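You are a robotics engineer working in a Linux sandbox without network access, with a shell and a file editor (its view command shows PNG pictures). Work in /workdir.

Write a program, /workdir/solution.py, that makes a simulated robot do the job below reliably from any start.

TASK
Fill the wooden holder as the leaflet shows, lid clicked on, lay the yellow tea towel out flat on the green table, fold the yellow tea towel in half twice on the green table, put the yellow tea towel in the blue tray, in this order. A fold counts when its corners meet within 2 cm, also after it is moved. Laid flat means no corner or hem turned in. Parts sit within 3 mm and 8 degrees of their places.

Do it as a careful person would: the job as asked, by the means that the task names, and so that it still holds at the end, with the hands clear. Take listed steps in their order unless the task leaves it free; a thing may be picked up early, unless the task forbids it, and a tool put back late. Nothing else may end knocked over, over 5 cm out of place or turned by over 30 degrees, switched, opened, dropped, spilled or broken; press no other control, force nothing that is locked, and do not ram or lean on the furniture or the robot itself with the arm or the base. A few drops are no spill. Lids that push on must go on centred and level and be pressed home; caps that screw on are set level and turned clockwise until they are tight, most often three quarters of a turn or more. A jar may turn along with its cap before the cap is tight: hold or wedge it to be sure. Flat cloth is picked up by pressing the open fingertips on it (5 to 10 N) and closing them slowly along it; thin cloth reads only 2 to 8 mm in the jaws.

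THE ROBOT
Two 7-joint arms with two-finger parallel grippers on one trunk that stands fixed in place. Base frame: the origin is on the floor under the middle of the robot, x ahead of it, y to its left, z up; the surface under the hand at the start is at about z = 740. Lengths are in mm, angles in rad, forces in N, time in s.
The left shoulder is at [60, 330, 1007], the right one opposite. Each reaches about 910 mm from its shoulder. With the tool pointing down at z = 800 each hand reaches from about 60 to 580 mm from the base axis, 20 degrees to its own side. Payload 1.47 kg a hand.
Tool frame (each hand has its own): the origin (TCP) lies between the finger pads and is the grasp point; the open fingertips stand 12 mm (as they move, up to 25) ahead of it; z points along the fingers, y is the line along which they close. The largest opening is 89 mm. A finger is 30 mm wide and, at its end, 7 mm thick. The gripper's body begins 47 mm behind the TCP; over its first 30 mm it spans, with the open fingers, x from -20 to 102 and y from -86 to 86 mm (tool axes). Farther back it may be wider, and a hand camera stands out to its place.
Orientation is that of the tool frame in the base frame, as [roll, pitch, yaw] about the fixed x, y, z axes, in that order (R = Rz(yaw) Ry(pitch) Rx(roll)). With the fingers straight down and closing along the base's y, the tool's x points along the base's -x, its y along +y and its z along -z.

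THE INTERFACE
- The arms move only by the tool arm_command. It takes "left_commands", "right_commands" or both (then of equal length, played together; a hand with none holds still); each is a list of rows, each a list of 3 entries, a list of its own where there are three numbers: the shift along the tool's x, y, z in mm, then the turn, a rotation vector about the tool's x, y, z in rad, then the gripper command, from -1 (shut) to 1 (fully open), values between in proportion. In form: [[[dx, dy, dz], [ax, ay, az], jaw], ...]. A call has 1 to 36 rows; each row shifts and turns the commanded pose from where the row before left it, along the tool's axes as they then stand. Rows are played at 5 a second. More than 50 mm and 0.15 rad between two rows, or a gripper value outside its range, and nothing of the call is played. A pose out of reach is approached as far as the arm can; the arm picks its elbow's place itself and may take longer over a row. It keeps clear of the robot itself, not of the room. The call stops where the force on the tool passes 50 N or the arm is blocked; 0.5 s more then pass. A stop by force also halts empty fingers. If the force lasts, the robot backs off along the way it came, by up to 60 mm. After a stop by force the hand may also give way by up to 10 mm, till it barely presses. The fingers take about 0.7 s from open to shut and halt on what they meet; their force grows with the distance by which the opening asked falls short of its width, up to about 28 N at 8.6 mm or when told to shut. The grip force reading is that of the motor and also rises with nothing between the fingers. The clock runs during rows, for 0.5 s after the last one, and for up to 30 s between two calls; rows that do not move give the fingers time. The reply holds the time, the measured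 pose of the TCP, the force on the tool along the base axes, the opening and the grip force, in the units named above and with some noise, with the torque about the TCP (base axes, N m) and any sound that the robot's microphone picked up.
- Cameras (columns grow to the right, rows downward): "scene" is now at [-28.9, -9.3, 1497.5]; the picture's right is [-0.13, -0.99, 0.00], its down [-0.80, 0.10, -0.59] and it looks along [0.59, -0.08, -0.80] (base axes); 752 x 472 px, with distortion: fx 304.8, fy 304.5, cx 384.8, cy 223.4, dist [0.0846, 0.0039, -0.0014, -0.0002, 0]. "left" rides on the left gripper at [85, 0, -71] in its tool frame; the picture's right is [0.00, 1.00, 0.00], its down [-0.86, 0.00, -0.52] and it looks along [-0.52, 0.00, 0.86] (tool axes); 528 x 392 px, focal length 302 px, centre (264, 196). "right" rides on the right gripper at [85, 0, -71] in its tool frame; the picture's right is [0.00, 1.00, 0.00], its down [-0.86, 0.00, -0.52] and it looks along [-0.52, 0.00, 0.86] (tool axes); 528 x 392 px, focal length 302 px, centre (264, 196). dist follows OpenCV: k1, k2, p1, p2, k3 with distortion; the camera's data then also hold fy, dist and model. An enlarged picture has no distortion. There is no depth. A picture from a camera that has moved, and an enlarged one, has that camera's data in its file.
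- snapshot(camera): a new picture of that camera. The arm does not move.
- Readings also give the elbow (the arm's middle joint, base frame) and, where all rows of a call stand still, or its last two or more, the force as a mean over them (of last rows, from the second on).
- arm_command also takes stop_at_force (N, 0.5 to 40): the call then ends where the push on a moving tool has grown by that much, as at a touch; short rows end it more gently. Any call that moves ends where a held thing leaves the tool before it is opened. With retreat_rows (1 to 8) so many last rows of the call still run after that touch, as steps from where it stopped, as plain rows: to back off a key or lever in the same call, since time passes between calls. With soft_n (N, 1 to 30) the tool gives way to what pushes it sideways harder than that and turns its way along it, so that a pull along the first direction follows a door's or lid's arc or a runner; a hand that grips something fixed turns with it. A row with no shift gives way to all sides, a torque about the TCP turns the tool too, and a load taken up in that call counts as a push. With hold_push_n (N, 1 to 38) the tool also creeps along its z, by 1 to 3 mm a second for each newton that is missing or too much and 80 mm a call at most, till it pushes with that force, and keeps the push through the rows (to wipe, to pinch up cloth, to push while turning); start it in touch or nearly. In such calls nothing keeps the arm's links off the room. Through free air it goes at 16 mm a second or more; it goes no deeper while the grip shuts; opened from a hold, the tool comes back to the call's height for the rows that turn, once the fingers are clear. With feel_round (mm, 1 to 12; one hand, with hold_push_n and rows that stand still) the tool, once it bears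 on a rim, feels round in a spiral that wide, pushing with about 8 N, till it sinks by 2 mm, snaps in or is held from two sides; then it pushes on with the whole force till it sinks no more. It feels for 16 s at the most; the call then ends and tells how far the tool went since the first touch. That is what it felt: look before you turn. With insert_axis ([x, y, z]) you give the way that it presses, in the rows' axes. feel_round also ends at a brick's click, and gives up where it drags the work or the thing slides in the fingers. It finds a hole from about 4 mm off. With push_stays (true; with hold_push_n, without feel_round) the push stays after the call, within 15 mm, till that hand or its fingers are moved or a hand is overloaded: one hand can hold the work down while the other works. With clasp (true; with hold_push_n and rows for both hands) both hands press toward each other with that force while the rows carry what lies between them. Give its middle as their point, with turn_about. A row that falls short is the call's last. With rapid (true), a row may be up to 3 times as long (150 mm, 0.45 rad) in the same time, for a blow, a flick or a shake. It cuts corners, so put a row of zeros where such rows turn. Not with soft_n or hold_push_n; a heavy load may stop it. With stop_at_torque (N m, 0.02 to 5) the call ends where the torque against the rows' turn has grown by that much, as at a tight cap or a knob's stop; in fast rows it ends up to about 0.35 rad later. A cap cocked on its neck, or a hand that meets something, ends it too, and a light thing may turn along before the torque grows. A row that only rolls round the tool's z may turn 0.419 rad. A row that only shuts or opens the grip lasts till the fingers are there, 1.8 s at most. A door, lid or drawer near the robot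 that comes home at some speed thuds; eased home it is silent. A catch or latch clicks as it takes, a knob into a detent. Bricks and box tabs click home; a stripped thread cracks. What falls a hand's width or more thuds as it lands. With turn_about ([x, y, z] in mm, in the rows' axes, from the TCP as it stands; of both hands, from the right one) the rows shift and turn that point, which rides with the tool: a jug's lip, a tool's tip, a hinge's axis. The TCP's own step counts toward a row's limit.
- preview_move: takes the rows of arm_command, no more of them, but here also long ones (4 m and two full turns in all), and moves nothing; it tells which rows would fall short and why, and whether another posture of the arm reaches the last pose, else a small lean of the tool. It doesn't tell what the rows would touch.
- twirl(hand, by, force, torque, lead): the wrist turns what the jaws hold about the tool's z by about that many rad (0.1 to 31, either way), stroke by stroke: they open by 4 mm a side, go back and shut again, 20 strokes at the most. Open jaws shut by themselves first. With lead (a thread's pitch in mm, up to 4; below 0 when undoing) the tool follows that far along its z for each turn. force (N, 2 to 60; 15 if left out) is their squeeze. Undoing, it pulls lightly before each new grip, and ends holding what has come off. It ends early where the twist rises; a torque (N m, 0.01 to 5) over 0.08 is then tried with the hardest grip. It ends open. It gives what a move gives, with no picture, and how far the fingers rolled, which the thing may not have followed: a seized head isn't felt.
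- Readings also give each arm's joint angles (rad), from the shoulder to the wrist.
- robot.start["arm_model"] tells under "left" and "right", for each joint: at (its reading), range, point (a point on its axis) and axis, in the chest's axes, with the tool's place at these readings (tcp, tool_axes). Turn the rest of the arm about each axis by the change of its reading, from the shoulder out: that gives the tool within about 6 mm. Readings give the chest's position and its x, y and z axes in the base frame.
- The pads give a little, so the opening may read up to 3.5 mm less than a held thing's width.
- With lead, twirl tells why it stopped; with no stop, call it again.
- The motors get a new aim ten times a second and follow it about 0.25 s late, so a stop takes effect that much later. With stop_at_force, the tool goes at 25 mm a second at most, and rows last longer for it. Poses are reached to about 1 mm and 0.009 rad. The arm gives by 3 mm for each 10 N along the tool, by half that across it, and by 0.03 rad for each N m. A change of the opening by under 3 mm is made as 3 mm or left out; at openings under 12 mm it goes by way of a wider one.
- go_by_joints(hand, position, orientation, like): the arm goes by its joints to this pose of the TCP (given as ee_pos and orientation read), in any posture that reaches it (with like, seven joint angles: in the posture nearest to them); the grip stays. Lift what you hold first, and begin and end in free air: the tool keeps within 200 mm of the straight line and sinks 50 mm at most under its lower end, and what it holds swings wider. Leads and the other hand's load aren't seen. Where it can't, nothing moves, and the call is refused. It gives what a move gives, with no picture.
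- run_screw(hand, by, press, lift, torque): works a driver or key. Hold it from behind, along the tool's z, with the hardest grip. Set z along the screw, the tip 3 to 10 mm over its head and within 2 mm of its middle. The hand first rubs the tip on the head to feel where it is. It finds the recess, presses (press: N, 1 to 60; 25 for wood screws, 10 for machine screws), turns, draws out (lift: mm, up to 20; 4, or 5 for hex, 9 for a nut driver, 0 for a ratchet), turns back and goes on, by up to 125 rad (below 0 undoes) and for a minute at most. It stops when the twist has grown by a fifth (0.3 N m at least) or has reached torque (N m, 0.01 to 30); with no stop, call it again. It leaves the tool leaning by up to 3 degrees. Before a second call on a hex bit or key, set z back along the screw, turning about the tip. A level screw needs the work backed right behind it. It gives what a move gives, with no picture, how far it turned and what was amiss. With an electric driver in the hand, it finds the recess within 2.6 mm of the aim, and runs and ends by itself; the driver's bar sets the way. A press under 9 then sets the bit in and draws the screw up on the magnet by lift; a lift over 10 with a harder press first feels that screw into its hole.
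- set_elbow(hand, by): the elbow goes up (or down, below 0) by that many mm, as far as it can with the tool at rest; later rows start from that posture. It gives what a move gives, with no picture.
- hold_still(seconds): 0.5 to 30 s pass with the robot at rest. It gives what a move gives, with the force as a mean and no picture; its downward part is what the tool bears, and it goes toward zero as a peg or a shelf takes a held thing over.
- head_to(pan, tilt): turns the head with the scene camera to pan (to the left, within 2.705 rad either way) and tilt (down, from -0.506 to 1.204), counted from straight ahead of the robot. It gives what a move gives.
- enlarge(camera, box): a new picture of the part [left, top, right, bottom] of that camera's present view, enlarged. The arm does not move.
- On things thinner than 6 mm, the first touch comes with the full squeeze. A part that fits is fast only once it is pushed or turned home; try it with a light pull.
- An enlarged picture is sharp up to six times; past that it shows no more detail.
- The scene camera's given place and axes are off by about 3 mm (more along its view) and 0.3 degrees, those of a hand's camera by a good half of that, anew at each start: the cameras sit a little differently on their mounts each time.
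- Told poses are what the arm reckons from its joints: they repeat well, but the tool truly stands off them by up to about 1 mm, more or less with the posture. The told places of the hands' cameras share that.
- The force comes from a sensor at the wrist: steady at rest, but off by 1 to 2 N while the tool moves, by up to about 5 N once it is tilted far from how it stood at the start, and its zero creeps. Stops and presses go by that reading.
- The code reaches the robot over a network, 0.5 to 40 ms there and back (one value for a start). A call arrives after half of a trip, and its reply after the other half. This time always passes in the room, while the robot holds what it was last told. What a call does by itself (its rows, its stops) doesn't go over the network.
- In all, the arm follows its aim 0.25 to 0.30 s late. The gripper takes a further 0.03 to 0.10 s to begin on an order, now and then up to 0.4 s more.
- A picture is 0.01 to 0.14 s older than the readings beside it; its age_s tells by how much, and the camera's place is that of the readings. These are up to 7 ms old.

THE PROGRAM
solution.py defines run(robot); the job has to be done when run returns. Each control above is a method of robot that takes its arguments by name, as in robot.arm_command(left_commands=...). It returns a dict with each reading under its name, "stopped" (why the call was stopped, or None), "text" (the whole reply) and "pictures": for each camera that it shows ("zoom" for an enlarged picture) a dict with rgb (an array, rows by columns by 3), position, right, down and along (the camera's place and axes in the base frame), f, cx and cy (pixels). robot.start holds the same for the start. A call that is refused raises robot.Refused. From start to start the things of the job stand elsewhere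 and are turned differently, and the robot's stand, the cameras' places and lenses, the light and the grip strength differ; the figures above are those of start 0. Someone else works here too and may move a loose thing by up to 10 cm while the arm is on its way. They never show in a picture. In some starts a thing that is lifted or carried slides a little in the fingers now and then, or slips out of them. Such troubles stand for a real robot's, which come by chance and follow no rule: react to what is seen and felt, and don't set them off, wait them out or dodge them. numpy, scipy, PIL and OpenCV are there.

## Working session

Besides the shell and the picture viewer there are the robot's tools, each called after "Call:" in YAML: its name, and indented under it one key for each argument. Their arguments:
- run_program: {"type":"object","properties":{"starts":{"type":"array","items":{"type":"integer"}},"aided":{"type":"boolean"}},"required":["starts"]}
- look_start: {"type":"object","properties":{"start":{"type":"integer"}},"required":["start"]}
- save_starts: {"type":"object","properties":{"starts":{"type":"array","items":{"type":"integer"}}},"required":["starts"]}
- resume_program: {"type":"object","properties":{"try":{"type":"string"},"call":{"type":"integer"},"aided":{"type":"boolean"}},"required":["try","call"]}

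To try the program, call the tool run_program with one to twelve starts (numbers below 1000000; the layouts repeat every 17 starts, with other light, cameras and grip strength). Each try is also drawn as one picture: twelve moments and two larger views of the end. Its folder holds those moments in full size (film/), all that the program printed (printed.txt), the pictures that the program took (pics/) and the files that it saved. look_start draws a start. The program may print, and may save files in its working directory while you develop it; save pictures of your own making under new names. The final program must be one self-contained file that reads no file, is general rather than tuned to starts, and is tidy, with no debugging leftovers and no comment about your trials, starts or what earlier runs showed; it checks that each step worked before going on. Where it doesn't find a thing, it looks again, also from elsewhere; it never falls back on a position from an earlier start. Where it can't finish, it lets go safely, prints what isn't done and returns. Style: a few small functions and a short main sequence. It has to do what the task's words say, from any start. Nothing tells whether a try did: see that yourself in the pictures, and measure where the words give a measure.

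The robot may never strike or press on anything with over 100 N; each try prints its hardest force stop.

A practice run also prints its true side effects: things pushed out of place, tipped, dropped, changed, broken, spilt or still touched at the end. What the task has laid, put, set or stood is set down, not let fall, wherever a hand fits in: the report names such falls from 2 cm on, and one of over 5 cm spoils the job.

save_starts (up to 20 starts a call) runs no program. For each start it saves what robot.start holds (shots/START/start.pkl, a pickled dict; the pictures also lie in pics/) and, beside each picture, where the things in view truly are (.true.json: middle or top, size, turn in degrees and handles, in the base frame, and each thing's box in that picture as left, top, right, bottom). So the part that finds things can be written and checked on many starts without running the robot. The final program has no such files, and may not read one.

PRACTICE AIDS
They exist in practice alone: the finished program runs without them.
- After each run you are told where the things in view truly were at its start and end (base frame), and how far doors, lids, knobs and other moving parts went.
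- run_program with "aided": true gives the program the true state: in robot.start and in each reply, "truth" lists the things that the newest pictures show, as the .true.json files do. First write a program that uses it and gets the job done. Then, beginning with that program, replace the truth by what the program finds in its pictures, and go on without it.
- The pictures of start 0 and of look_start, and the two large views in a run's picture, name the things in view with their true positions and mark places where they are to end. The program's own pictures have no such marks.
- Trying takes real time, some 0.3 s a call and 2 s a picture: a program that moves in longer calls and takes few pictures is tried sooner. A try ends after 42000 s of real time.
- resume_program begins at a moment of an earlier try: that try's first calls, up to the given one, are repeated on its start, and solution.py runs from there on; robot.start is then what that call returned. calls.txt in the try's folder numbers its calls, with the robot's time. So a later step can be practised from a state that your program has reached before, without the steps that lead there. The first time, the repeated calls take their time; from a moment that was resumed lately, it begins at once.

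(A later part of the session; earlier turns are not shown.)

Call:
run_program:
  starts: [34,35,36,37,38,39,40,41,44,46,47,50]
  aided: true

```text
start 34: the program ran to its end; ended at 859 s after 500 calls; force stops 0; side effects: none; picture: runs/029_start34/film.png
truly, at the start (base frame, mm): wooden holder middle [677.0, 350.0, 769.0], turned 92.0 degrees; large pastry ring middle [560.0, 301.0, 748.0], turned 103.0 degrees; medium pastry ring middle [438.0, 254.0, 748.0], turned -90.0 degrees; small pastry ring middle [553.0, 500.0, 748.0], turned -46.0 degrees; tiny pastry ring middle [488.0, 334.0, 748.0], turned 146.0 degrees; round cake stamp middle [470.0, 419.0, 765.0], turned -35.0 degrees; square cake stamp middle [625.0, 127.0, 765.0], turned 79.0 degrees; triangular cake stamp middle [478.0, 477.0, 765.0], turned 80.0 degrees; oblong cake stamp middle [435.0, 347.0, 765.0], turned 64.0 degrees; dye pot middle [578.0, 381.0, 755.0], turned -71.0 degrees; dye pot lid middle [553.0, 166.0, 746.0], turned 74.0 degrees; yellow tea towel middle [661.0, -109.0, 762.0], its own corners [[556.0, -128.0, 741.0], [653.0, -205.0, 741.0], [801.0, -85.0, 741.0], [674.0, 2.0, 766.0]], 20% lying open; tray top [600.0, -458.0, 744.0], turned -82.0 degrees
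truly, at the end (base frame, mm): wooden holder middle [677.0, 350.0, 769.0], turned 91.0 degrees; large pastry ring middle [679.0, 272.0, 766.0], turned 101.0 degrees; medium pastry ring middle [678.0, 273.0, 776.0], turned -84.0 degrees; small pastry ring middle [679.0, 272.0, 786.0], turned -70.0 degrees; tiny pastry ring middle [679.0, 273.0, 796.0], turned 140.0 degrees; round cake stamp middle [703.0, 332.0, 775.0], turned -46.0 degrees; square cake stamp middle [652.0, 331.0, 775.0], turned 91.0 degrees; triangular cake stamp middle [698.0, 385.0, 775.0], turned 90.0 degrees; oblong cake stamp middle [651.0, 383.0, 775.0], turned 91.0 degrees; dye pot middle [674.0, 437.0, 765.0], turned -75.0 degrees; dye pot lid middle [674.0, 437.0, 781.0], turned 94.0 degrees; yellow tea towel middle [587.0, -106.0, 744.0], its own corners [[588.0, -323.0, 743.0], [438.0, -294.0, 741.0], [466.0, 121.0, 749.0], [691.0, 25.0, 742.0]], 70% lying open; green table top [715.0, -50.0, 740.0], turned -90.0 degrees; tray top [600.0, -458.0, 744.0], turned -82.0 degrees; blue tray middle [600.0, -458.0, 752.0], turned -82.0 degrees
the towel does not lie flat

start 35: the program ran to its end; ended at 944 s after 517 calls; force stops 0; side effects: none; picture: runs/029_start35/film.png
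truly, at the start (base frame, mm): wooden holder middle [656.0, 262.0, 769.0], turned -85.0 degrees; large pastry ring middle [509.0, 341.0, 748.0], turned -175.0 degrees; medium pastry ring middle [394.0, 537.0, 748.0], turned 17.0 degrees; small pastry ring middle [486.0, 130.0, 748.0], turned 95.0 degrees; tiny pastry ring middle [547.0, 470.0, 748.0], turned 55.0 degrees; round cake stamp middle [461.0, 425.0, 765.0], turned 66.0 degrees; square cake stamp middle [559.0, 185.0, 765.0], turned 27.0 degrees; triangular cake stamp middle [427.0, 334.0, 765.0], turned -67.0 degrees; oblong cake stamp middle [418.0, 231.0, 765.0], turned 119.0 degrees; dye pot middle [356.0, 446.0, 755.0], turned 173.0 degrees; dye pot lid middle [505.0, 551.0, 746.0], turned 38.0 degrees; yellow tea towel middle [574.0, -36.0, 758.0], its own corners [[475.0, -41.0, 741.0], [525.0, -146.0, 755.0], [757.0, 0.0, 741.0], [674.0, 132.0, 743.0]], 32% lying open; green table top [665.0, 0.0, 740.0], turned -90.0 degrees; tray top [617.0, -296.0, 744.0], turned -106.0 degrees
truly, at the end (base frame, mm): wooden holder middle [656.0, 262.0, 769.0], turned -85.0 degrees; large pastry ring middle [649.0, 340.0, 766.0], turned -175.0 degrees; medium pastry ring middle [648.0, 340.0, 776.0], turned -13.0 degrees; small pastry ring middle [648.0, 340.0, 786.0], turned 121.0 degrees; tiny pastry ring middle [648.0, 339.0, 796.0], turned 38.0 degrees; round cake stamp middle [629.0, 278.0, 775.0], turned 58.0 degrees; square cake stamp middle [679.0, 283.0, 775.0], turned 5.0 degrees; triangular cake stamp middle [637.0, 226.0, 775.0], turned -85.0 degrees; oblong cake stamp middle [684.0, 231.0, 775.0], turned 95.0 degrees; dye pot middle [663.0, 176.0, 765.0], turned 157.0 degrees; dye pot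 lid middle [663.0, 176.0, 781.0], turned 17.0 degrees; yellow tea towel middle [598.0, 17.0, 746.0], its own corners [[753.0, -47.0, 763.0], [738.0, 84.0, 757.0], [437.0, 212.0, 741.0], [376.0, 29.0, 747.0]], 63% lying open; green table top [665.0, 0.0, 740.0], turned -90.0 degrees; tray top [617.0, -296.0, 744.0], turned -106.0 degrees
the towel does not lie flat

start 36: the program ran to its end; ended at 973 s after 526 calls; force stops 0; side effects: none; picture: runs/029_start36/film.png
truly, at the start (base frame, mm): wooden holder middle [687.0, 314.0, 769.0], turned -99.0 degrees; large pastry ring middle [475.0, 295.0, 748.0], turned 10.0 degrees; medium pastry ring middle [542.0, 523.0, 748.0], turned 18.0 degrees; small pastry ring middle [546.0, 115.0, 748.0], turned -160.0 degrees; tiny pastry ring middle [547.0, 214.0, 748.0], turned 79.0 degrees; round cake stamp middle [638.0, 472.0, 765.0], turned 109.0 degrees; square cake stamp middle [575.0, 409.0, 765.0], turned -58.0 degrees; triangular cake stamp middle [462.0, 562.0, 765.0], turned -26.0 degrees; oblong cake stamp middle [518.0, 374.0, 765.0], turned -89.0 degrees; dye pot middle [405.0, 73.0, 755.0], turned 179.0 degrees; dye pot lid middle [450.0, 388.0, 746.0], turned -165.0 degrees; yellow tea towel middle [530.0, -25.0, 760.0], its own corners [[450.0, -92.0, 741.0], [601.0, -119.0, 745.0], [663.0, 38.0, 741.0], [505.0, 100.0, 741.0]], 25% lying open; green table top [715.0, 0.0, 740.0], turned -90.0 degrees; tray top [595.0, -363.0, 744.0], turned -114.0 degrees
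truly, at the end (base frame, mm): wooden holder middle [687.0, 314.0, 769.0], turned -99.0 degrees; large pastry ring middle [698.0, 392.0, 766.0], turned 20.0 degrees; medium pastry ring middle [698.0, 392.0, 776.0], turned 1.0 degrees; small pastry ring middle [699.0, 391.0, 786.0], turned -56.0 degrees; tiny pastry ring middle [699.0, 391.0, 796.0], turned 97.0 degrees; round cake stamp middle [665.0, 336.0, 775.0], turned 80.0 degrees; square cake stamp middle [714.0, 329.0, 775.0], turned -99.0 degrees; triangular cake stamp middle [660.0, 284.0, 775.0], turned -99.0 degrees; oblong cake stamp middle [706.0, 277.0, 775.0], turned -99.0 degrees; dye pot middle [672.0, 228.0, 765.0], turned -154.0 degrees; dye pot lid middle [672.0, 228.0, 781.0], turned 177.0 degrees; yellow tea towel middle [454.0, -38.0, 747.0], its own corners [[374.0, -141.0, 741.0], [382.0, -133.0, 748.0], [357.0, -130.0, 748.0], [364.0, -131.0, 740.0]], 25% lying open; green table top [715.0, 0.0, 740.0], turned -90.0 degrees; tray top [595.0, -363.0, 744.0], turned -114.0 degrees
the towel does not lie flat

start 37: the program ran to its end; ended at 969 s after 520 calls; force stops 0; side effects: none; picture: runs/029_start37/film.png
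truly, at the start (base frame, mm): wooden holder middle [616.0, 383.0, 769.0], turned -88.0 degrees; large pastry ring middle [535.0, 178.0, 748.0], turned 67.0 degrees; medium pastry ring middle [455.0, 448.0, 748.0], turned 98.0 degrees; small pastry ring middle [446.0, 347.0, 748.0], turned -110.0 degrees; tiny pastry ring middle [418.0, 45.0, 748.0], turned -39.0 degrees; round cake stamp middle [367.0, 176.0, 765.0], turned 137.0 degrees; square cake stamp middle [359.0, 238.0, 765.0], turned -94.0 degrees; triangular cake stamp middle [361.0, 501.0, 765.0], turned 8.0 degrees; oblong cake stamp middle [356.0, 353.0, 765.0], turned 80.0 degrees; dye pot middle [342.0, 431.0, 755.0], turned -58.0 degrees; dye pot lid middle [288.0, 270.0, 746.0], turned -104.0 degrees; yellow tea towel middle [490.0, -31.0, 759.0], its own corners [[401.0, -83.0, 741.0], [493.0, -152.0, 749.0], [631.0, 34.0, 741.0], [475.0, 99.0, 741.0]], 27% lying open; green table top [615.0, -50.0, 740.0], turned -90.0 degrees; tray top [488.0, -502.0, 744.0], turned -84.0 degrees; holder leaflet middle [810.0, 294.0, 873.0], turned -83.0 degrees
truly, at the end (base frame, mm): wooden holder middle [616.0, 383.0, 769.0], turned -87.0 degrees; large pastry ring middle [612.0, 462.0, 766.0], turned 98.0 degrees; medium pastry ring middle [613.0, 461.0, 776.0], turned 94.0 degrees; small pastry ring middle [613.0, 461.0, 786.0], turned -100.0 degrees; tiny pastry ring middle [613.0, 461.0, 796.0], turned 13.0 degrees; round cake stamp middle [591.0, 400.0, 775.0], turned 167.0 degrees; square cake stamp middle [640.0, 403.0, 775.0], turned -88.0 degrees; triangular cake stamp middle [588.0, 352.0, 775.0], turned 33.0 degrees; oblong cake stamp middle [642.0, 350.0, 775.0], turned 92.0 degrees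; dye pot middle [619.0, 297.0, 765.0], turned -76.0 degrees; dye pot lid middle [619.0, 297.0, 781.0], turned -71.0 degrees; yellow tea towel middle [529.0, -100.0, 742.0], its own corners [[740.0, -245.0, 745.0], [696.0, 54.0, 741.0], [303.0, 56.0, 741.0], [308.0, -261.0, 741.0]], 92% lying open; green table top [615.0, -50.0, 740.0], turned -90.0 degrees; tray top [488.0, -502.0, 744.0], turned -85.0 degrees; blue tray middle [488.0, -502.0, 752.0], turned -85.0 degrees
the towel does not lie flat

start 38: the program ran to its end; ended at 898 s after 502 calls; force stops 0; side effects: none; picture: runs/029_start38/film.png
truly, at the start (base frame, mm): wooden holder middle [765.0, 327.0, 769.0], turned -93.0 degrees; large pastry ring middle [594.0, 322.0, 748.0], turned -74.0 degrees; medium pastry ring middle [524.0, 179.0, 748.0], turned -94.0 degrees; small pastry ring middle [561.0, 510.0, 748.0], turned 23.0 degrees; tiny pastry ring middle [485.0, 248.0, 748.0], turned 26.0 degrees; round cake stamp middle [583.0, 433.0, 765.0], turned 172.0 degrees; square cake stamp middle [667.0, 309.0, 765.0], turned -38.0 degrees; triangular cake stamp middle [490.0, 520.0, 765.0], turned 100.0 degrees; oblong cake stamp middle [728.0, 510.0, 765.0], turned -168.0 degrees; dye pot middle [591.0, 163.0, 755.0], turned 86.0 degrees; dye pot lid middle [473.0, 441.0, 746.0], turned 11.0 degrees; yellow tea towel middle [622.0, -20.0, 759.0], its own corners [[523.0, -49.0, 741.0], [606.0, -118.0, 741.0], [767.0, 27.0, 741.0], [594.0, 87.0, 741.0]], 26% lying open; green table top [765.0, 0.0, 740.0], turned -90.0 degrees; tray top [620.0, -292.0, 744.0], turned -108.0 degrees; blue tray middle [620.0, -292.0, 752.0], turned -108.0 degrees
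truly, at the end (base frame, mm): wooden holder middle [764.0, 327.0, 769.0], turned -92.0 degrees; large pastry ring middle [766.0, 405.0, 766.0], turned -68.0 degrees; medium pastry ring middle [766.0, 405.0, 776.0], turned -70.0 degrees; small pastry ring middle [767.0, 406.0, 786.0], turned 9.0 degrees; tiny pastry ring middle [766.0, 405.0, 796.0], turned 41.0 degrees; round cake stamp middle [740.0, 347.0, 775.0], turned 159.0 degrees; square cake stamp middle [789.0, 345.0, 775.0], turned -2.0 degrees; triangular cake stamp middle [734.0, 298.0, 775.0], turned 28.0 degrees; oblong cake stamp middle [787.0, 292.0, 775.0], turned 88.0 degrees; dye pot middle [760.0, 241.0, 765.0], turned 100.0 degrees; dye pot lid middle [760.0, 241.0, 781.0], turned -7.0 degrees; yellow tea towel middle [730.0, -137.0, 751.0], its own corners [[609.0, -43.0, 743.0], [791.0, 85.0, 742.0], [567.0, -235.0, 745.0], [696.0, -364.0, 766.0]], 49% lying open; green table top [765.0, 0.0, 740.0], turned -90.0 degrees; tray top [620.0, -292.0, 744.0], turned -108.0 degrees
the towel does not lie flat

start 39: the program ran to its end; ended at 876 s after 489 calls; force stops 0; side effects: none; picture: runs/029_start39/film.png
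truly, at the start (base frame, mm): wooden holder middle [706.0, 273.0, 769.0], turned 99.0 degrees; large pastry ring middle [527.0, 387.0, 748.0], turned 176.0 degrees; medium pastry ring middle [651.0, 471.0, 748.0], turned 173.0 degrees; small pastry ring middle [582.0, 307.0, 748.0], turned -101.0 degrees; tiny pastry ring middle [450.0, 218.0, 748.0], turned 157.0 degrees; round cake stamp middle [514.0, 96.0, 765.0], turned -100.0 degrees; square cake stamp middle [575.0, 144.0, 765.0], turned 46.0 degrees; triangular cake stamp middle [581.0, 561.0, 765.0], turned 177.0 degrees; oblong cake stamp middle [516.0, 255.0, 765.0], turned -97.0 degrees; dye pot middle [493.0, 537.0, 755.0], turned 156.0 degrees; dye pot lid middle [469.0, 466.0, 746.0], turned -72.0 degrees; yellow tea towel middle [628.0, -57.0, 761.0], its own corners [[529.0, -99.0, 741.0], [639.0, -159.0, 757.0], [762.0, 2.0, 741.0], [639.0, 66.0, 741.0]], 24% lying open; tray top [744.0, -426.0, 744.0], turned -87.0 degrees
truly, at the end (base frame, mm): wooden holder middle [705.0, 273.0, 769.0], turned 99.0 degrees; large pastry ring middle [718.0, 196.0, 766.0], turned 157.0 degrees; medium pastry ring middle [718.0, 196.0, 776.0], turned 148.0 degrees; small pastry ring middle [718.0, 195.0, 786.0], turned -111.0 degrees; tiny pastry ring middle [718.0, 195.0, 796.0], turned 157.0 degrees; round cake stamp middle [733.0, 258.0, 775.0], turned -64.0 degrees; square cake stamp middle [684.0, 251.0, 775.0], turned 99.0 degrees; triangular cake stamp middle [722.0, 310.0, 775.0], turned 99.0 degrees; oblong cake stamp middle [675.0, 302.0, 775.0], turned -81.0 degrees; dye pot middle [691.0, 358.0, 765.0], turned 133.0 degrees; dye pot lid middle [691.0, 358.0, 781.0], turned -79.0 degrees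; yellow tea towel middle [714.0, -68.0, 745.0], its own corners [[817.0, 74.0, 753.0], [876.0, -147.0, 751.0], [495.0, -189.0, 764.0], [502.0, 39.0, 754.0]], 72% lying open; green table top [765.0, 0.0, 740.0], turned -90.0 degrees; tray top [744.0, -426.0, 744.0], turned -87.0 degrees
the towel does not lie flat

start 40: the program ran to its end; ended at 895 s after 697 calls; force stops 0; side effects: none; picture: runs/029_start40/film.png
truly, at the start (base frame, mm): wooden holder middle [591.0, 251.0, 769.0], turned 79.0 degrees; large pastry ring middle [430.0, 303.0, 748.0], turned -78.0 degrees; medium pastry ring middle [523.0, 474.0, 748.0], turned -172.0 degrees; small pastry ring middle [358.0, 222.0, 748.0], turned -178.0 degrees; tiny pastry ring middle [348.0, 100.0, 748.0], turned 161.0 degrees; round cake stamp middle [417.0, 371.0, 765.0], turned -101.0 degrees; square cake stamp middle [365.0, 152.0, 765.0], turned -107.0 degrees; triangular cake stamp middle [339.0, 298.0, 765.0], turned -110.0 degrees; oblong cake stamp middle [417.0, 153.0, 765.0], turned -70.0 degrees; dye pot middle [321.0, 424.0, 755.0], turned -70.0 degrees; dye pot lid middle [290.0, 217.0, 746.0], turned 85.0 degrees; yellow tea towel middle [443.0, -94.0, 760.0], its own corners [[332.0, -105.0, 741.0], [401.0, -201.0, 741.0], [599.0, -102.0, 741.0], [473.0, 30.0, 741.0]], 29% lying open; green table top [615.0, -50.0, 740.0], turned -90.0 degrees; tray top [600.0, -350.0, 744.0], turned -115.0 degrees; holder leaflet middle [809.0, 316.0, 873.0], turned -93.0 degrees
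truly, at the end (base frame, mm): wooden holder middle [587.0, 253.0, 769.0], turned 77.0 degrees; large pastry ring middle [570.0, 177.0, 766.0], turned -63.0 degrees; medium pastry ring middle [570.0, 177.0, 776.0], turned 152.0 degrees; small pastry ring middle [570.0, 177.0, 786.0], turned -177.0 degrees; tiny pastry ring middle [570.0, 177.0, 796.0], turned -141.0 degrees; round cake stamp middle [607.0, 229.0, 775.0], turned -119.0 degrees; square cake stamp middle [558.0, 240.0, 775.0], turned -104.0 degrees; triangular cake stamp middle [623.0, 276.0, 775.0], turned -163.0 degrees; oblong cake stamp middle [571.0, 291.0, 775.0], turned -103.0 degrees; dye pot middle [605.0, 338.0, 765.0], turned -102.0 degrees; dye pot lid middle [605.0, 338.0, 781.0], turned 98.0 degrees; yellow tea towel middle [562.0, -115.0, 751.0], its own corners [[416.0, -277.0, 741.0], [571.0, -364.0, 745.0], [462.0, 62.0, 741.0], [540.0, 76.0, 743.0]], 50% lying open; green table top [615.0, -50.0, 740.0], turned -90.0 degrees; tray top [600.0, -350.0, 744.0], turned -115.0 degrees; blue tray middle [600.0, -350.0, 752.0], turned -115.0 degrees
the towel does not lie flat

start 41: the program ran to its end; ended at 329 s after 303 calls; force stops 0; side effects: ms oblong is still touched; picture: runs/029_start41/film.png
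truly, at the start (base frame, mm): wooden holder middle [655.0, 288.0, 769.0], turned -87.0 degrees; large pastry ring middle [518.0, 339.0, 748.0], turned -12.0 degrees; medium pastry ring middle [620.0, 485.0, 748.0], turned -125.0 degrees; small pastry ring middle [537.0, 260.0, 748.0], turned 1.0 degrees; tiny pastry ring middle [466.0, 82.0, 748.0], turned -48.0 degrees; round cake stamp middle [461.0, 535.0, 765.0], turned 40.0 degrees; square cake stamp middle [398.0, 301.0, 765.0], turned 178.0 degrees; triangular cake stamp middle [429.0, 451.0, 765.0], turned 13.0 degrees; oblong cake stamp middle [399.0, 365.0, 765.0], turned 41.0 degrees; dye pot middle [366.0, 153.0, 755.0], turned 34.0 degrees; dye pot lid middle [506.0, 171.0, 746.0], turned -120.0 degrees; yellow tea towel middle [587.0, -55.0, 759.0], its own corners [[485.0, -65.0, 741.0], [556.0, -154.0, 770.0], [728.0, -47.0, 741.0], [652.0, 78.0, 741.0]], 26% lying open; green table top [665.0, 0.0, 740.0], turned -90.0 degrees; tray top [534.0, -362.0, 744.0], turned -99.0 degrees; blue tray middle [534.0, -362.0, 752.0], turned -99.0 degrees
truly, at the end (base frame, mm): wooden holder middle [655.0, 288.0, 769.0], turned -87.0 degrees; large pastry ring middle [650.0, 366.0, 766.0], turned -9.0 degrees; medium pastry ring middle [650.0, 366.0, 776.0], turned -148.0 degrees; small pastry ring middle [651.0, 366.0, 786.0], turned 13.0 degrees; tiny pastry ring middle [650.0, 366.0, 796.0], turned -9.0 degrees; round cake stamp middle [461.0, 535.0, 765.0], turned 40.0 degrees; square cake stamp middle [398.0, 301.0, 765.0], turned 178.0 degrees; triangular cake stamp middle [429.0, 451.0, 765.0], turned 13.0 degrees; oblong cake stamp middle [681.0, 255.0, 786.0], turned 93.0 degrees; dye pot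 middle [366.0, 153.0, 755.0], turned 34.0 degrees; dye pot lid middle [506.0, 171.0, 746.0], turned -120.0 degrees; yellow tea towel middle [587.0, -55.0, 759.0], its own corners [[485.0, -65.0, 741.0], [556.0, -154.0, 770.0], [728.0, -47.0, 741.0], [652.0, 78.0, 741.0]], 26% lying open; green table top [665.0, 0.0, 740.0], turned -90.0 degrees; tray top [534.0, -362.0, 744.0], turned -99.0 degrees; holder leaflet middle [861.0, 356.0, 873.0], turned -90.0 degrees; blue tray middle [534.0, -362.0, 752.0], turned -99.0 degrees
the oblong stamp does not go into its seat

start 44: the program ran to its end; ended at 307 s after 239 calls; force stops 0; side effects: none; picture: runs/029_start44/film.png
truly, at the start (base frame, mm): wooden holder middle [767.0, 304.0, 769.0], turned -89.0 degrees; large pastry ring middle [685.0, 87.0, 748.0], turned -65.0 degrees; medium pastry ring middle [553.0, 75.0, 748.0], turned 56.0 degrees; small pastry ring middle [632.0, 283.0, 748.0], turned -10.0 degrees; tiny pastry ring middle [460.0, 15.0, 748.0], turned -58.0 degrees; round cake stamp middle [613.0, 360.0, 765.0], turned -69.0 degrees; square cake stamp middle [530.0, 313.0, 765.0], turned 70.0 degrees; triangular cake stamp middle [458.0, 381.0, 765.0], turned 121.0 degrees; oblong cake stamp middle [526.0, 242.0, 765.0], turned -163.0 degrees; dye pot middle [459.0, 300.0, 755.0], turned -99.0 degrees; dye pot lid middle [606.0, 428.0, 746.0], turned 73.0 degrees; yellow tea towel middle [652.0, -126.0, 760.0], its own corners [[578.0, -207.0, 741.0], [672.0, -240.0, 741.0], [771.0, -30.0, 741.0], [622.0, 39.0, 741.0]], 30% lying open; green table top [765.0, -100.0, 740.0], turned -90.0 degrees; tray top [668.0, -534.0, 744.0], turned -95.0 degrees
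truly, at the end (base frame, mm): wooden holder middle [767.0, 304.0, 769.0], turned -89.0 degrees; large pastry ring middle [765.0, 382.0, 766.0], turned -5.0 degrees; medium pastry ring middle [765.0, 381.0, 776.0], turned 87.0 degrees; small pastry ring middle [765.0, 381.0, 786.0], turned -1.0 degrees; tiny pastry ring middle [766.0, 381.0, 796.0], turned -16.0 degrees; round cake stamp middle [742.0, 321.0, 775.0], turned -71.0 degrees; square cake stamp middle [792.0, 322.0, 775.0], turned 91.0 degrees; triangular cake stamp middle [739.0, 265.0, 775.0], turned 152.0 degrees; oblong cake stamp middle [794.0, 270.0, 775.0], turned -89.0 degrees; dye pot middle [768.0, 217.0, 765.0], turned -96.0 degrees; dye pot lid middle [769.0, 217.0, 782.0], turned 66.0 degrees; yellow tea towel middle [652.0, -126.0, 760.0], its own corners [[578.0, -207.0, 741.0], [672.0, -240.0, 741.0], [771.0, -30.0, 741.0], [622.0, 39.0, 741.0]], 30% lying open; green table top [765.0, -100.0, 740.0], turned -90.0 degrees; tray top [668.0, -534.0, 744.0], turned -95.0 degrees; holder leaflet middle [960.0, 235.0, 873.0], turned -92.0 degrees
the lid did not click

start 46: the program ran to its end; ended at 944 s after 527 calls; force stops 0; side effects: none; picture: runs/029_start46/film.png
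truly, at the start (base frame, mm): wooden holder middle [622.0, 407.0, 769.0], turned -92.0 degrees; large pastry ring middle [601.0, 165.0, 748.0], turned -37.0 degrees; medium pastry ring middle [486.0, 443.0, 748.0], turned 132.0 degrees; small pastry ring middle [409.0, 252.0, 748.0], turned 3.0 degrees; tiny pastry ring middle [369.0, 382.0, 748.0], turned 63.0 degrees; round cake stamp middle [550.0, 249.0, 765.0], turned -3.0 degrees; square cake stamp middle [477.0, 322.0, 765.0], turned -129.0 degrees; triangular cake stamp middle [412.0, 483.0, 765.0], turned -152.0 degrees; oblong cake stamp middle [480.0, 149.0, 765.0], turned -132.0 degrees; dye pot middle [407.0, 105.0, 755.0], turned -101.0 degrees; dye pot lid middle [496.0, 236.0, 746.0], turned 88.0 degrees; yellow tea towel middle [550.0, -89.0, 760.0], its own corners [[467.0, -149.0, 741.0], [586.0, -192.0, 764.0], [685.0, -18.0, 747.0], [508.0, 11.0, 741.0]], 23% lying open; green table top [665.0, -50.0, 740.0], turned -90.0 degrees; tray top [630.0, -362.0, 744.0], turned -73.0 degrees; blue tray middle [630.0, -362.0, 752.0], turned -73.0 degrees
truly, at the end (base frame, mm): wooden holder middle [622.0, 408.0, 769.0], turned -92.0 degrees; large pastry ring middle [625.0, 486.0, 766.0], turned -4.0 degrees; medium pastry ring middle [624.0, 485.0, 776.0], turned 137.0 degrees; small pastry ring middle [624.0, 485.0, 786.0], turned 28.0 degrees; tiny pastry ring middle [625.0, 486.0, 796.0], turned -27.0 degrees; round cake stamp middle [598.0, 426.0, 775.0], turned -8.0 degrees; square cake stamp middle [648.0, 425.0, 775.0], turned -92.0 degrees; triangular cake stamp middle [591.0, 371.0, 775.0], turned 148.0 degrees; oblong cake stamp middle [646.0, 373.0, 775.0], turned -92.0 degrees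; dye pot middle [618.0, 321.0, 765.0], turned -76.0 degrees; dye pot lid middle [618.0, 321.0, 781.0], turned 98.0 degrees; yellow tea towel middle [430.0, -38.0, 745.0], its own corners [[362.0, 73.0, 745.0], [368.0, 72.0, 741.0], [364.0, 77.0, 746.0], [329.0, 44.0, 751.0]], 28% lying open; green table top [665.0, -50.0, 740.0], turned -90.0 degrees; tray top [525.0, -362.0, 744.0], turned -124.0 degrees; blue tray middle [525.0, -362.0, 752.0], turned -124.0 degrees
the towel does not lie flat

start 47: the program crashed; ended at 682 s after 393 calls; force stops 0; side effects: ms towel is still touched; picture: runs/029_start47/film.png
truly, at the start (base frame, mm): wooden holder middle [575.0, 172.0, 769.0], turned -92.0 degrees; large pastry ring middle [336.0, 275.0, 748.0], turned 72.0 degrees; medium pastry ring middle [525.0, 387.0, 748.0], turned -121.0 degrees; small pastry ring middle [417.0, 167.0, 748.0], turned -6.0 degrees; tiny pastry ring middle [307.0, 21.0, 748.0], turned -160.0 degrees; round cake stamp middle [404.0, 233.0, 765.0], turned 107.0 degrees; square cake stamp middle [472.0, 242.0, 765.0], turned 146.0 degrees; triangular cake stamp middle [478.0, 134.0, 765.0], turned 110.0 degrees; oblong cake stamp middle [453.0, 80.0, 765.0], turned -33.0 degrees; dye pot middle [354.0, 393.0, 755.0], turned -160.0 degrees; dye pot lid middle [445.0, 350.0, 746.0], turned 121.0 degrees; yellow tea towel middle [535.0, -128.0, 759.0], its own corners [[452.0, -205.0, 741.0], [564.0, -243.0, 741.0], [671.0, -49.0, 743.0], [504.0, 4.0, 741.0]], 30% lying open; green table top [615.0, -100.0, 740.0], turned -90.0 degrees; tray top [546.0, -437.0, 744.0], turned -91.0 degrees; blue tray middle [546.0, -437.0, 752.0], turned -91.0 degrees;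 holder leaflet middle [789.0, 199.0, 873.0], turned -76.0 degrees
truly, at the end (base frame, mm): wooden holder middle [575.0, 172.0, 769.0], turned -92.0 degrees; large pastry ring middle [576.0, 251.0, 766.0], turned 73.0 degrees; medium pastry ring middle [576.0, 251.0, 776.0], turned -136.0 degrees; small pastry ring middle [577.0, 250.0, 786.0], turned 21.0 degrees; tiny pastry ring middle [576.0, 250.0, 796.0], turned -117.0 degrees; round cake stamp middle [549.0, 191.0, 775.0], turned 122.0 degrees; square cake stamp middle [600.0, 189.0, 775.0], turned 178.0 degrees; triangular cake stamp middle [545.0, 135.0, 775.0], turned 149.0 degrees; oblong cake stamp middle [599.0, 138.0, 775.0], turned -92.0 degrees; dye pot middle [573.0, 85.0, 765.0], turned -173.0 degrees; dye pot lid middle [573.0, 85.0, 781.0], turned 116.0 degrees; yellow tea towel middle [592.0, -174.0, 747.0], its own corners [[693.0, -51.0, 758.0], [687.0, -258.0, 742.0], [427.0, -177.0, 741.0], [342.0, -157.0, 741.0]], 52% lying open; green table top [615.0, -100.0, 740.0], turned -90.0 degrees; tray top [544.0, -443.0, 744.0], turned -93.0 degrees; holder leaflet middle [795.0, 200.0, 873.0], turned -75.0 degrees; blue tray middle [544.0, -443.0, 752.0], turned -93.0 degrees
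Traceback (most recent call last):
  File "solution.py", line 1586, in run
    t.tidy()
    ~~~~~~^^
  File "solution.py", line 1507, in tidy
    cloth, stage = self.spread(), 0
                   ~~~~~~~~~~~^^
  File "solution.py", line 1395, in spread
    cloth = self.observe()
  File "solution.py", line 1122, in observe
    rig.park(hand)
    ~~~~~~~~^^^^^^
  File "solution.py", line 221, in park
    self.state = self.robot.go_by_joints(
                 ~~~~~~~~~~~~~~~~~~~~~~~^
  File "solution.py", line 1539, in f
    r = getattr(s._r, name)(**kw); s.n += 1
Refused: it found no way there; nothing moved

start 50: the program ran to its end; ended at 891 s after 488 calls; force stops 0; side effects: none; picture: runs/029_start50/film.png
truly, at the start (base frame, mm): wooden holder middle [707.0, 356.0, 769.0], turned -97.0 degrees; large pastry ring middle [562.0, 254.0, 748.0], turned -70.0 degrees; medium pastry ring middle [583.0, 447.0, 748.0], turned -109.0 degrees; small pastry ring middle [453.0, 281.0, 748.0], turned 175.0 degrees; tiny pastry ring middle [424.0, 167.0, 748.0], turned 103.0 degrees; round cake stamp middle [609.0, 371.0, 765.0], turned 58.0 degrees; square cake stamp middle [565.0, 133.0, 765.0], turned -41.0 degrees; triangular cake stamp middle [406.0, 380.0, 765.0], turned -37.0 degrees; oblong cake stamp middle [519.0, 44.0, 765.0], turned 32.0 degrees; dye pot middle [484.0, 375.0, 755.0], turned -169.0 degrees; dye pot lid middle [446.0, 447.0, 746.0], turned -149.0 degrees; yellow tea towel middle [658.0, -111.0, 760.0], its own corners [[556.0, -108.0, 741.0], [625.0, -204.0, 741.0], [804.0, -104.0, 741.0], [702.0, -9.0, 741.0]], 25% lying open; green table top [715.0, -50.0, 740.0], turned -90.0 degrees; tray top [692.0,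 -394.0, 744.0], turned -74.0 degrees; blue tray middle [692.0, -394.0, 752.0], turned -74.0 degrees
truly, at the end (base frame, mm): wooden holder middle [707.0, 356.0, 769.0], turned -97.0 degrees; large pastry ring middle [715.0, 434.0, 766.0], turned -52.0 degrees; medium pastry ring middle [716.0, 433.0, 776.0], turned -114.0 degrees; small pastry ring middle [716.0, 433.0, 786.0], turned -169.0 degrees; tiny pastry ring middle [715.0, 434.0, 796.0], turned 136.0 degrees; round cake stamp middle [684.0, 377.0, 775.0], turned 47.0 degrees; square cake stamp middle [734.0, 371.0, 775.0], turned -6.0 degrees; triangular cake stamp middle [680.0, 326.0, 775.0], turned -97.0 degrees; oblong cake stamp middle [727.0, 319.0, 775.0], turned 83.0 degrees; dye pot middle [696.0, 270.0, 765.0], turned 178.0 degrees; dye pot lid middle [696.0, 270.0, 781.0], turned -173.0 degrees; yellow tea towel middle [618.0, -88.0, 747.0], its own corners [[715.0, -235.0, 744.0], [721.0, -56.0, 750.0], [436.0, -30.0, 741.0], [459.0, -178.0, 752.0]], 53% lying open; green table top [715.0, -50.0, 740.0], turned -90.0 degrees; tray top [692.0, -403.0, 744.0], turned -76.0 degrees
the towel does not lie flat
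```

```bash
cd /workdir/dev; cat > m18.py <<'E'
import sys,re,glob,collections
pre=sys.argv[1]
for run in sorted(glob.glob(f'/workdir/runs/{pre}*')):
    out=[]; pend=[]
    for l in open(run+'/notes.txt'):
        m=re.match(r'\[(\d+) (\d+)s\] +(\S+) ?(.*)',l)
        if not m: continue
        n,t,k,r=m.groups(); w=r.split()
        if k in('OBSERVE','FOLD1','FOLD2','TRAY'): out.append(f'| {n}{"" if k[0]=="O" else " "+k} a{w[1]}')
        elif k=='pinch':
            q=re.search(r'\] (-?[\d.]+)',r); mm=re.search(r'miss (\d+)',r)
            out.append(f'{w[0][0]}{float(q[1]):.1f}'+(f'm{mm[1]}' if mm else ''))
        elif k=='PINCHED' and w[4]!='ok': out.append('EMPTY')
        elif k=='HEM': out.append(f'HEM{float(w[0]):.1f}/{float(w[1]):.0f}')
        elif k=='stretched': out.append('S%d'%float(w[0]))
        elif k=='STAGE': out.append('STAGE'+w[0])
        elif k=='PART1': out.append(f'holder {t}s')
        elif k in('LOST','NOT','stopped','TROUBLE','ASTRAY'): out.append(k+(w[0] if k=='NOT' else '')+n)
    print(run[-7:],' '.join(out))
E
python3 m18.py 029 | cut -c1-1100
```

```text
start34 ASTRAY196 holder 243s | 209 a32 r0.2m57 | 222 a28 r0.4m4 | 235 a43 l0.0m64 EMPTY | 246 a43 l0.0m65 EMPTY | 257 a43 l0.0m64 EMPTY | 268 a43 l0.0m64 EMPTY | 279 a43 l0.1m102 r0.1m25 S241 | 305 a82 l0.1m120 r0.7m62 EMPTY | 326 a74 l0.7m5 r0.2m4 S202 | 350 a123 r0.4m26 S354 | 367 a105 | 372 a103 l0.5m3 r0.1m108 EMPTY | 393 a95 l0.1m60 r0.1m82 S348 | 416 a104 l0.6m1 r0.0m80 EMPTY | 437 a95 l0.8m5 r0.3m114 EMPTY | 458 a105 l0.4m1 r0.2m58 EMPTY | 479 a94 l0.4m9 r0.3m126 EMPTY | 500 a103 TROUBLE500
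start35 holder 284s | 237 a46 r0.0m54 EMPTY | 247 a46 r0.0m50 EMPTY | 257 a46 r0.1m62 EMPTY | 267 a46 r0.1m61 l0.6m2 S342 | 289 a78 | 294 a78 l0.7m1 r0.1m103 EMPTY | 314 a75 r0.2m4 l0.1m71 LOST326 | 337 a29 l0.1m2 r0.1m77 S303 | 361 a76 l0.7m1 r0.1m146 S202 | 385 a77 | 391 a81 l0.7m3 r0.2m82 S379 | 414 a56 | 419 a58 r0.6m5 l0.2m119 S357 | 443 a80 l0.5m3 r0.2m85 S388 | 465 a120 | 470 a117 l0.7m2 r0.2m97 EMPTY | 491 a111 l0.2m6 r0.1m70 S172 | 517 a96 TROUBLE517
start36 ASTRAY208 holder 262s | 221 a36 l0.0m4 r0.5m3 S361 | 244 a86 l0.7m1 r0.2m7 EMPTY | 264 a83 l0.5m2 r0.2m24 EMPTY | 284 a80 r0.1m5 l0.1m45 S284 | 308 a99 l0.3m59 r0.1m105 S413 | 331 a71 r0.1m9 l0.0m64 S241 | 356 a128 HEM3.0/315 r1.0m1 l1.0m2 | 377 a88 l1.0m3 r1.0m27 S255 | 401 a134 HEM3.1/311 r1.0m2 l1.0m4 | 422 a91 l1.0m4 r1.0m5 S244 | 446 a142 STAGE0 | 471 FOLD1 a74 STAGE1 | 498 FOLD2 a40 STAGE2 | 511 FOLD2 a39 STAGE2 | 524 FOLD2 a37 | 526 a37 TROUBLE526
start37 holder 259s | 225 a42 r0.1m28 l0.3m49 S366 | 248 a84 r0.8m4 l0.7m7 S485 | 270 a80 r0.7m6 S347 | 286 a61 | 291 a64 l0.6m4 r0.3m69 S435 | 313 a70 r0.7m3 S338 | 329 a63 | 334 a64 l0.8m3 r0.6m55 S456 | 356 a77 | 361 a78 l0.6m2 r0.0m81 EMPTY | 381 a75 r0.1m38 l0.1m127 S325 | 405 a82 l0.6m2 r0.1m63 S345 | 428 a114 | 434 a112 l0.7m3 r0.6m17 S383 | 456 a120 r0.7m3 S238 | 475 a129 HEM-2.9/311 l1.0m4 r1.0m2 | 496 a98 l1.0m3 r1.0m2 S255 | 520 a137 TROUBLE520
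start38 ASTRAY226 holder 287s | 239 a36 r0.2m21 l0.2m35 S340 | 262 a74 l0.7m4 r0.1m103 EMPTY | 283 a74 l0.2m5 r0.0m42 S293 | 308 a82 l0.6m5 r0.1m96 S339 | 331 a74 | 337 a73 l0.6m6 r0.8m2 S498 | 359 a88 r0.5m3 EMPTY | 373 a88 r0.7m4 l0.1m60 EMPTY | 394 a79 r0.4m3 EMPTY | 404 a80 r0.1m11 l0.2m21 S365 | 428 a115 l0.7m4 r0.4m83 S216 | 454 a96 l0.6m35 r0.0m41 ASTRAY465 S465 | 476 a83 | 482 a84 l0.6m3 r0.3m66 EMPTY | 502 a80 TROUBLE502
start39 holder 251s | 219 a36 l0.0m42 EMPTY | 230 a36 r0.0m46 l0.1m54 S275 | 255 a55 l0.7m2 r0.2m12 S391 | 278 a102 | 283 a101 l0.7m3 r0.1m106 S295 | 306 a102 | 312 a101 l0.6m5 r0.1m38 EMPTY | 332 a93 l0.1m18 r0.1m63 EMPTY | 352 a87 r0.1m40 l0.1m89 S390 | 375 a73 r0.3m39 l0.5m34 S392 | 397 a80 | 402 a80 r0.3m9 l0.6m10 S480 | 424 a89 r0.6m2 S229 | 443 a108 l0.6m3 r0.2m69 S228 | 468 a125 r0.6m2 l0.1m55 EMPTY | 489 a107 TROUBLE489
start40 ASTRAY259 holder 319s | 272 a42 r0.1m14 EMPTY | 283 a42 r0.1m9 l0.1m93 S270 | 308 a61 r0.1m107 l0.0m126 S390 | 331 a80 r0.7m8 EMPTY | 341 a80 r0.7m8 EMPTY | 351 a80 r0.7m8 EMPTY | 361 a80 r0.7m8 EMPTY | 371 a80 r0.7m8 EMPTY | 381 a80 r0.6m8 EMPTY | 391 a80 r0.7m8 EMPTY | 401 a80 r0.7m8 EMPTY | 411 a80 r0.6m8 EMPTY | 421 a80 r0.7m8 EMPTY | 431 a80 r0.7m8 EMPTY | 441 a80 r0.6m8 EMPTY | 451 a80 r0.6m8 EMPTY | 461 a80 r0.6m8 EMPTY | 471 a80 r0.7m8 EMPTY | 481 a80 r0.6m8 EMPTY | 491 a80 r0.7m8 EMPTY | 501 a80 r0.7m8 EMPTY | 511 a80 r0.7m8 EMPTY | 521 a80 r0.7m8 EMPTY | 531 a80 r0.6m8 EMPTY | 541 a80 r0.6m8 EMPTY | 551 a80 r0.7m8 EMPTY | 561 a80 r0.6m8 EMPTY | 571 a80 r0.6m8 EMPTY | 581 a80 r0.6m8 EMPTY | 591 a80 r0.7m8 EMPTY | 601 a80 r0.6m8 EMPTY | 611 a80 r0.6m8 EMPTY | 621 a80 r0.7m8 EMPTY | 631 a80 r0.7m8 EMPTY | 641 a80 r0.7m8 EMPTY | 651 a80 r0.7m8 EMPTY | 661 a80 r0.6m8 EMPTY | 671 a80 r0.6m8 EMPTY | 681 a80 r0.6m8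 EMPTY | 691 a80 r0.7m8 EMPTY TROUBLE697
start41 TROUBLE303
start44 ASTRAY204 ASTRAY221 ASTRAY239 TROUBLE239
start46 ASTRAY249 holder 306s | 262 a36 r0.1m51 l0.1m86 S241 | 288 a62 l0.7m0 r0.3m64 EMPTY | 308 a57 l0.1m12 r0.8m29 S276 | 333 a51 r0.1m10 l0.1m86 S344 | 357 a77 r0.6m4 l0.2m62 S288 | 380 a59 HEM-1.9/294 l1.0m2 r1.0m38 | 401 a75 l1.0m7 r1.0m4 S219 | 425 a113 l0.1m25 r0.3m31 S377 | 449 a123 HEM1.4/298 l1.0m3 r1.0m43 S251 | 473 a143 STAGE0 | 498 FOLD1 a74 STAGE1 | 525 FOLD2 a41 | 527 a41 TROUBLE527
start47 holder 251s | 216 a44 r0.1m17 l0.2m7 S275 | 241 a85 l0.7m2 r0.4m3 EMPTY | 261 a77 l0.1m8 r0.1m109 EMPTY | 282 a74 l0.0m9 r0.1m106 S305 | 305 a65 l0.6m1 r0.1m140 EMPTY | 326 a54 l0.1m97 r0.1m155 EMPTY | 346 a48 r0.8m3 l0.0m54 S233 | 371 a73 l0.6m3 r0.1m60 S196
start50 ASTRAY202 holder 252s | 215 a36 l0.1m52 r0.1m46 S311 | 239 a56 r0.1m12 l0.0m22 S316 | 263 a64 r0.6m4 l0.7m4 S331 | 285 a48 | 290 a49 r0.2m27 l0.1m47 S253 | 315 a36 r0.1m1 l0.0m28 S307 | 339 a39 l0.8m33 r0.0m55 S409 | 361 a81 r0.6m2 S306 | 377 a60 | 382 a62 r0.1m28 EMPTY | 392 a62 r0.1m27 EMPTY | 402 a62 r0.1m27 EMPTY | 412 a62 r0.1m26 EMPTY | 422 a62 r0.1m10 l0.1m75 S186 | 447 a99 l0.5m5 r0.3m111 EMPTY | 467 a89 l0.5m26 r0.1m108 EMPTY | 488 a79 TROUBLE488
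```

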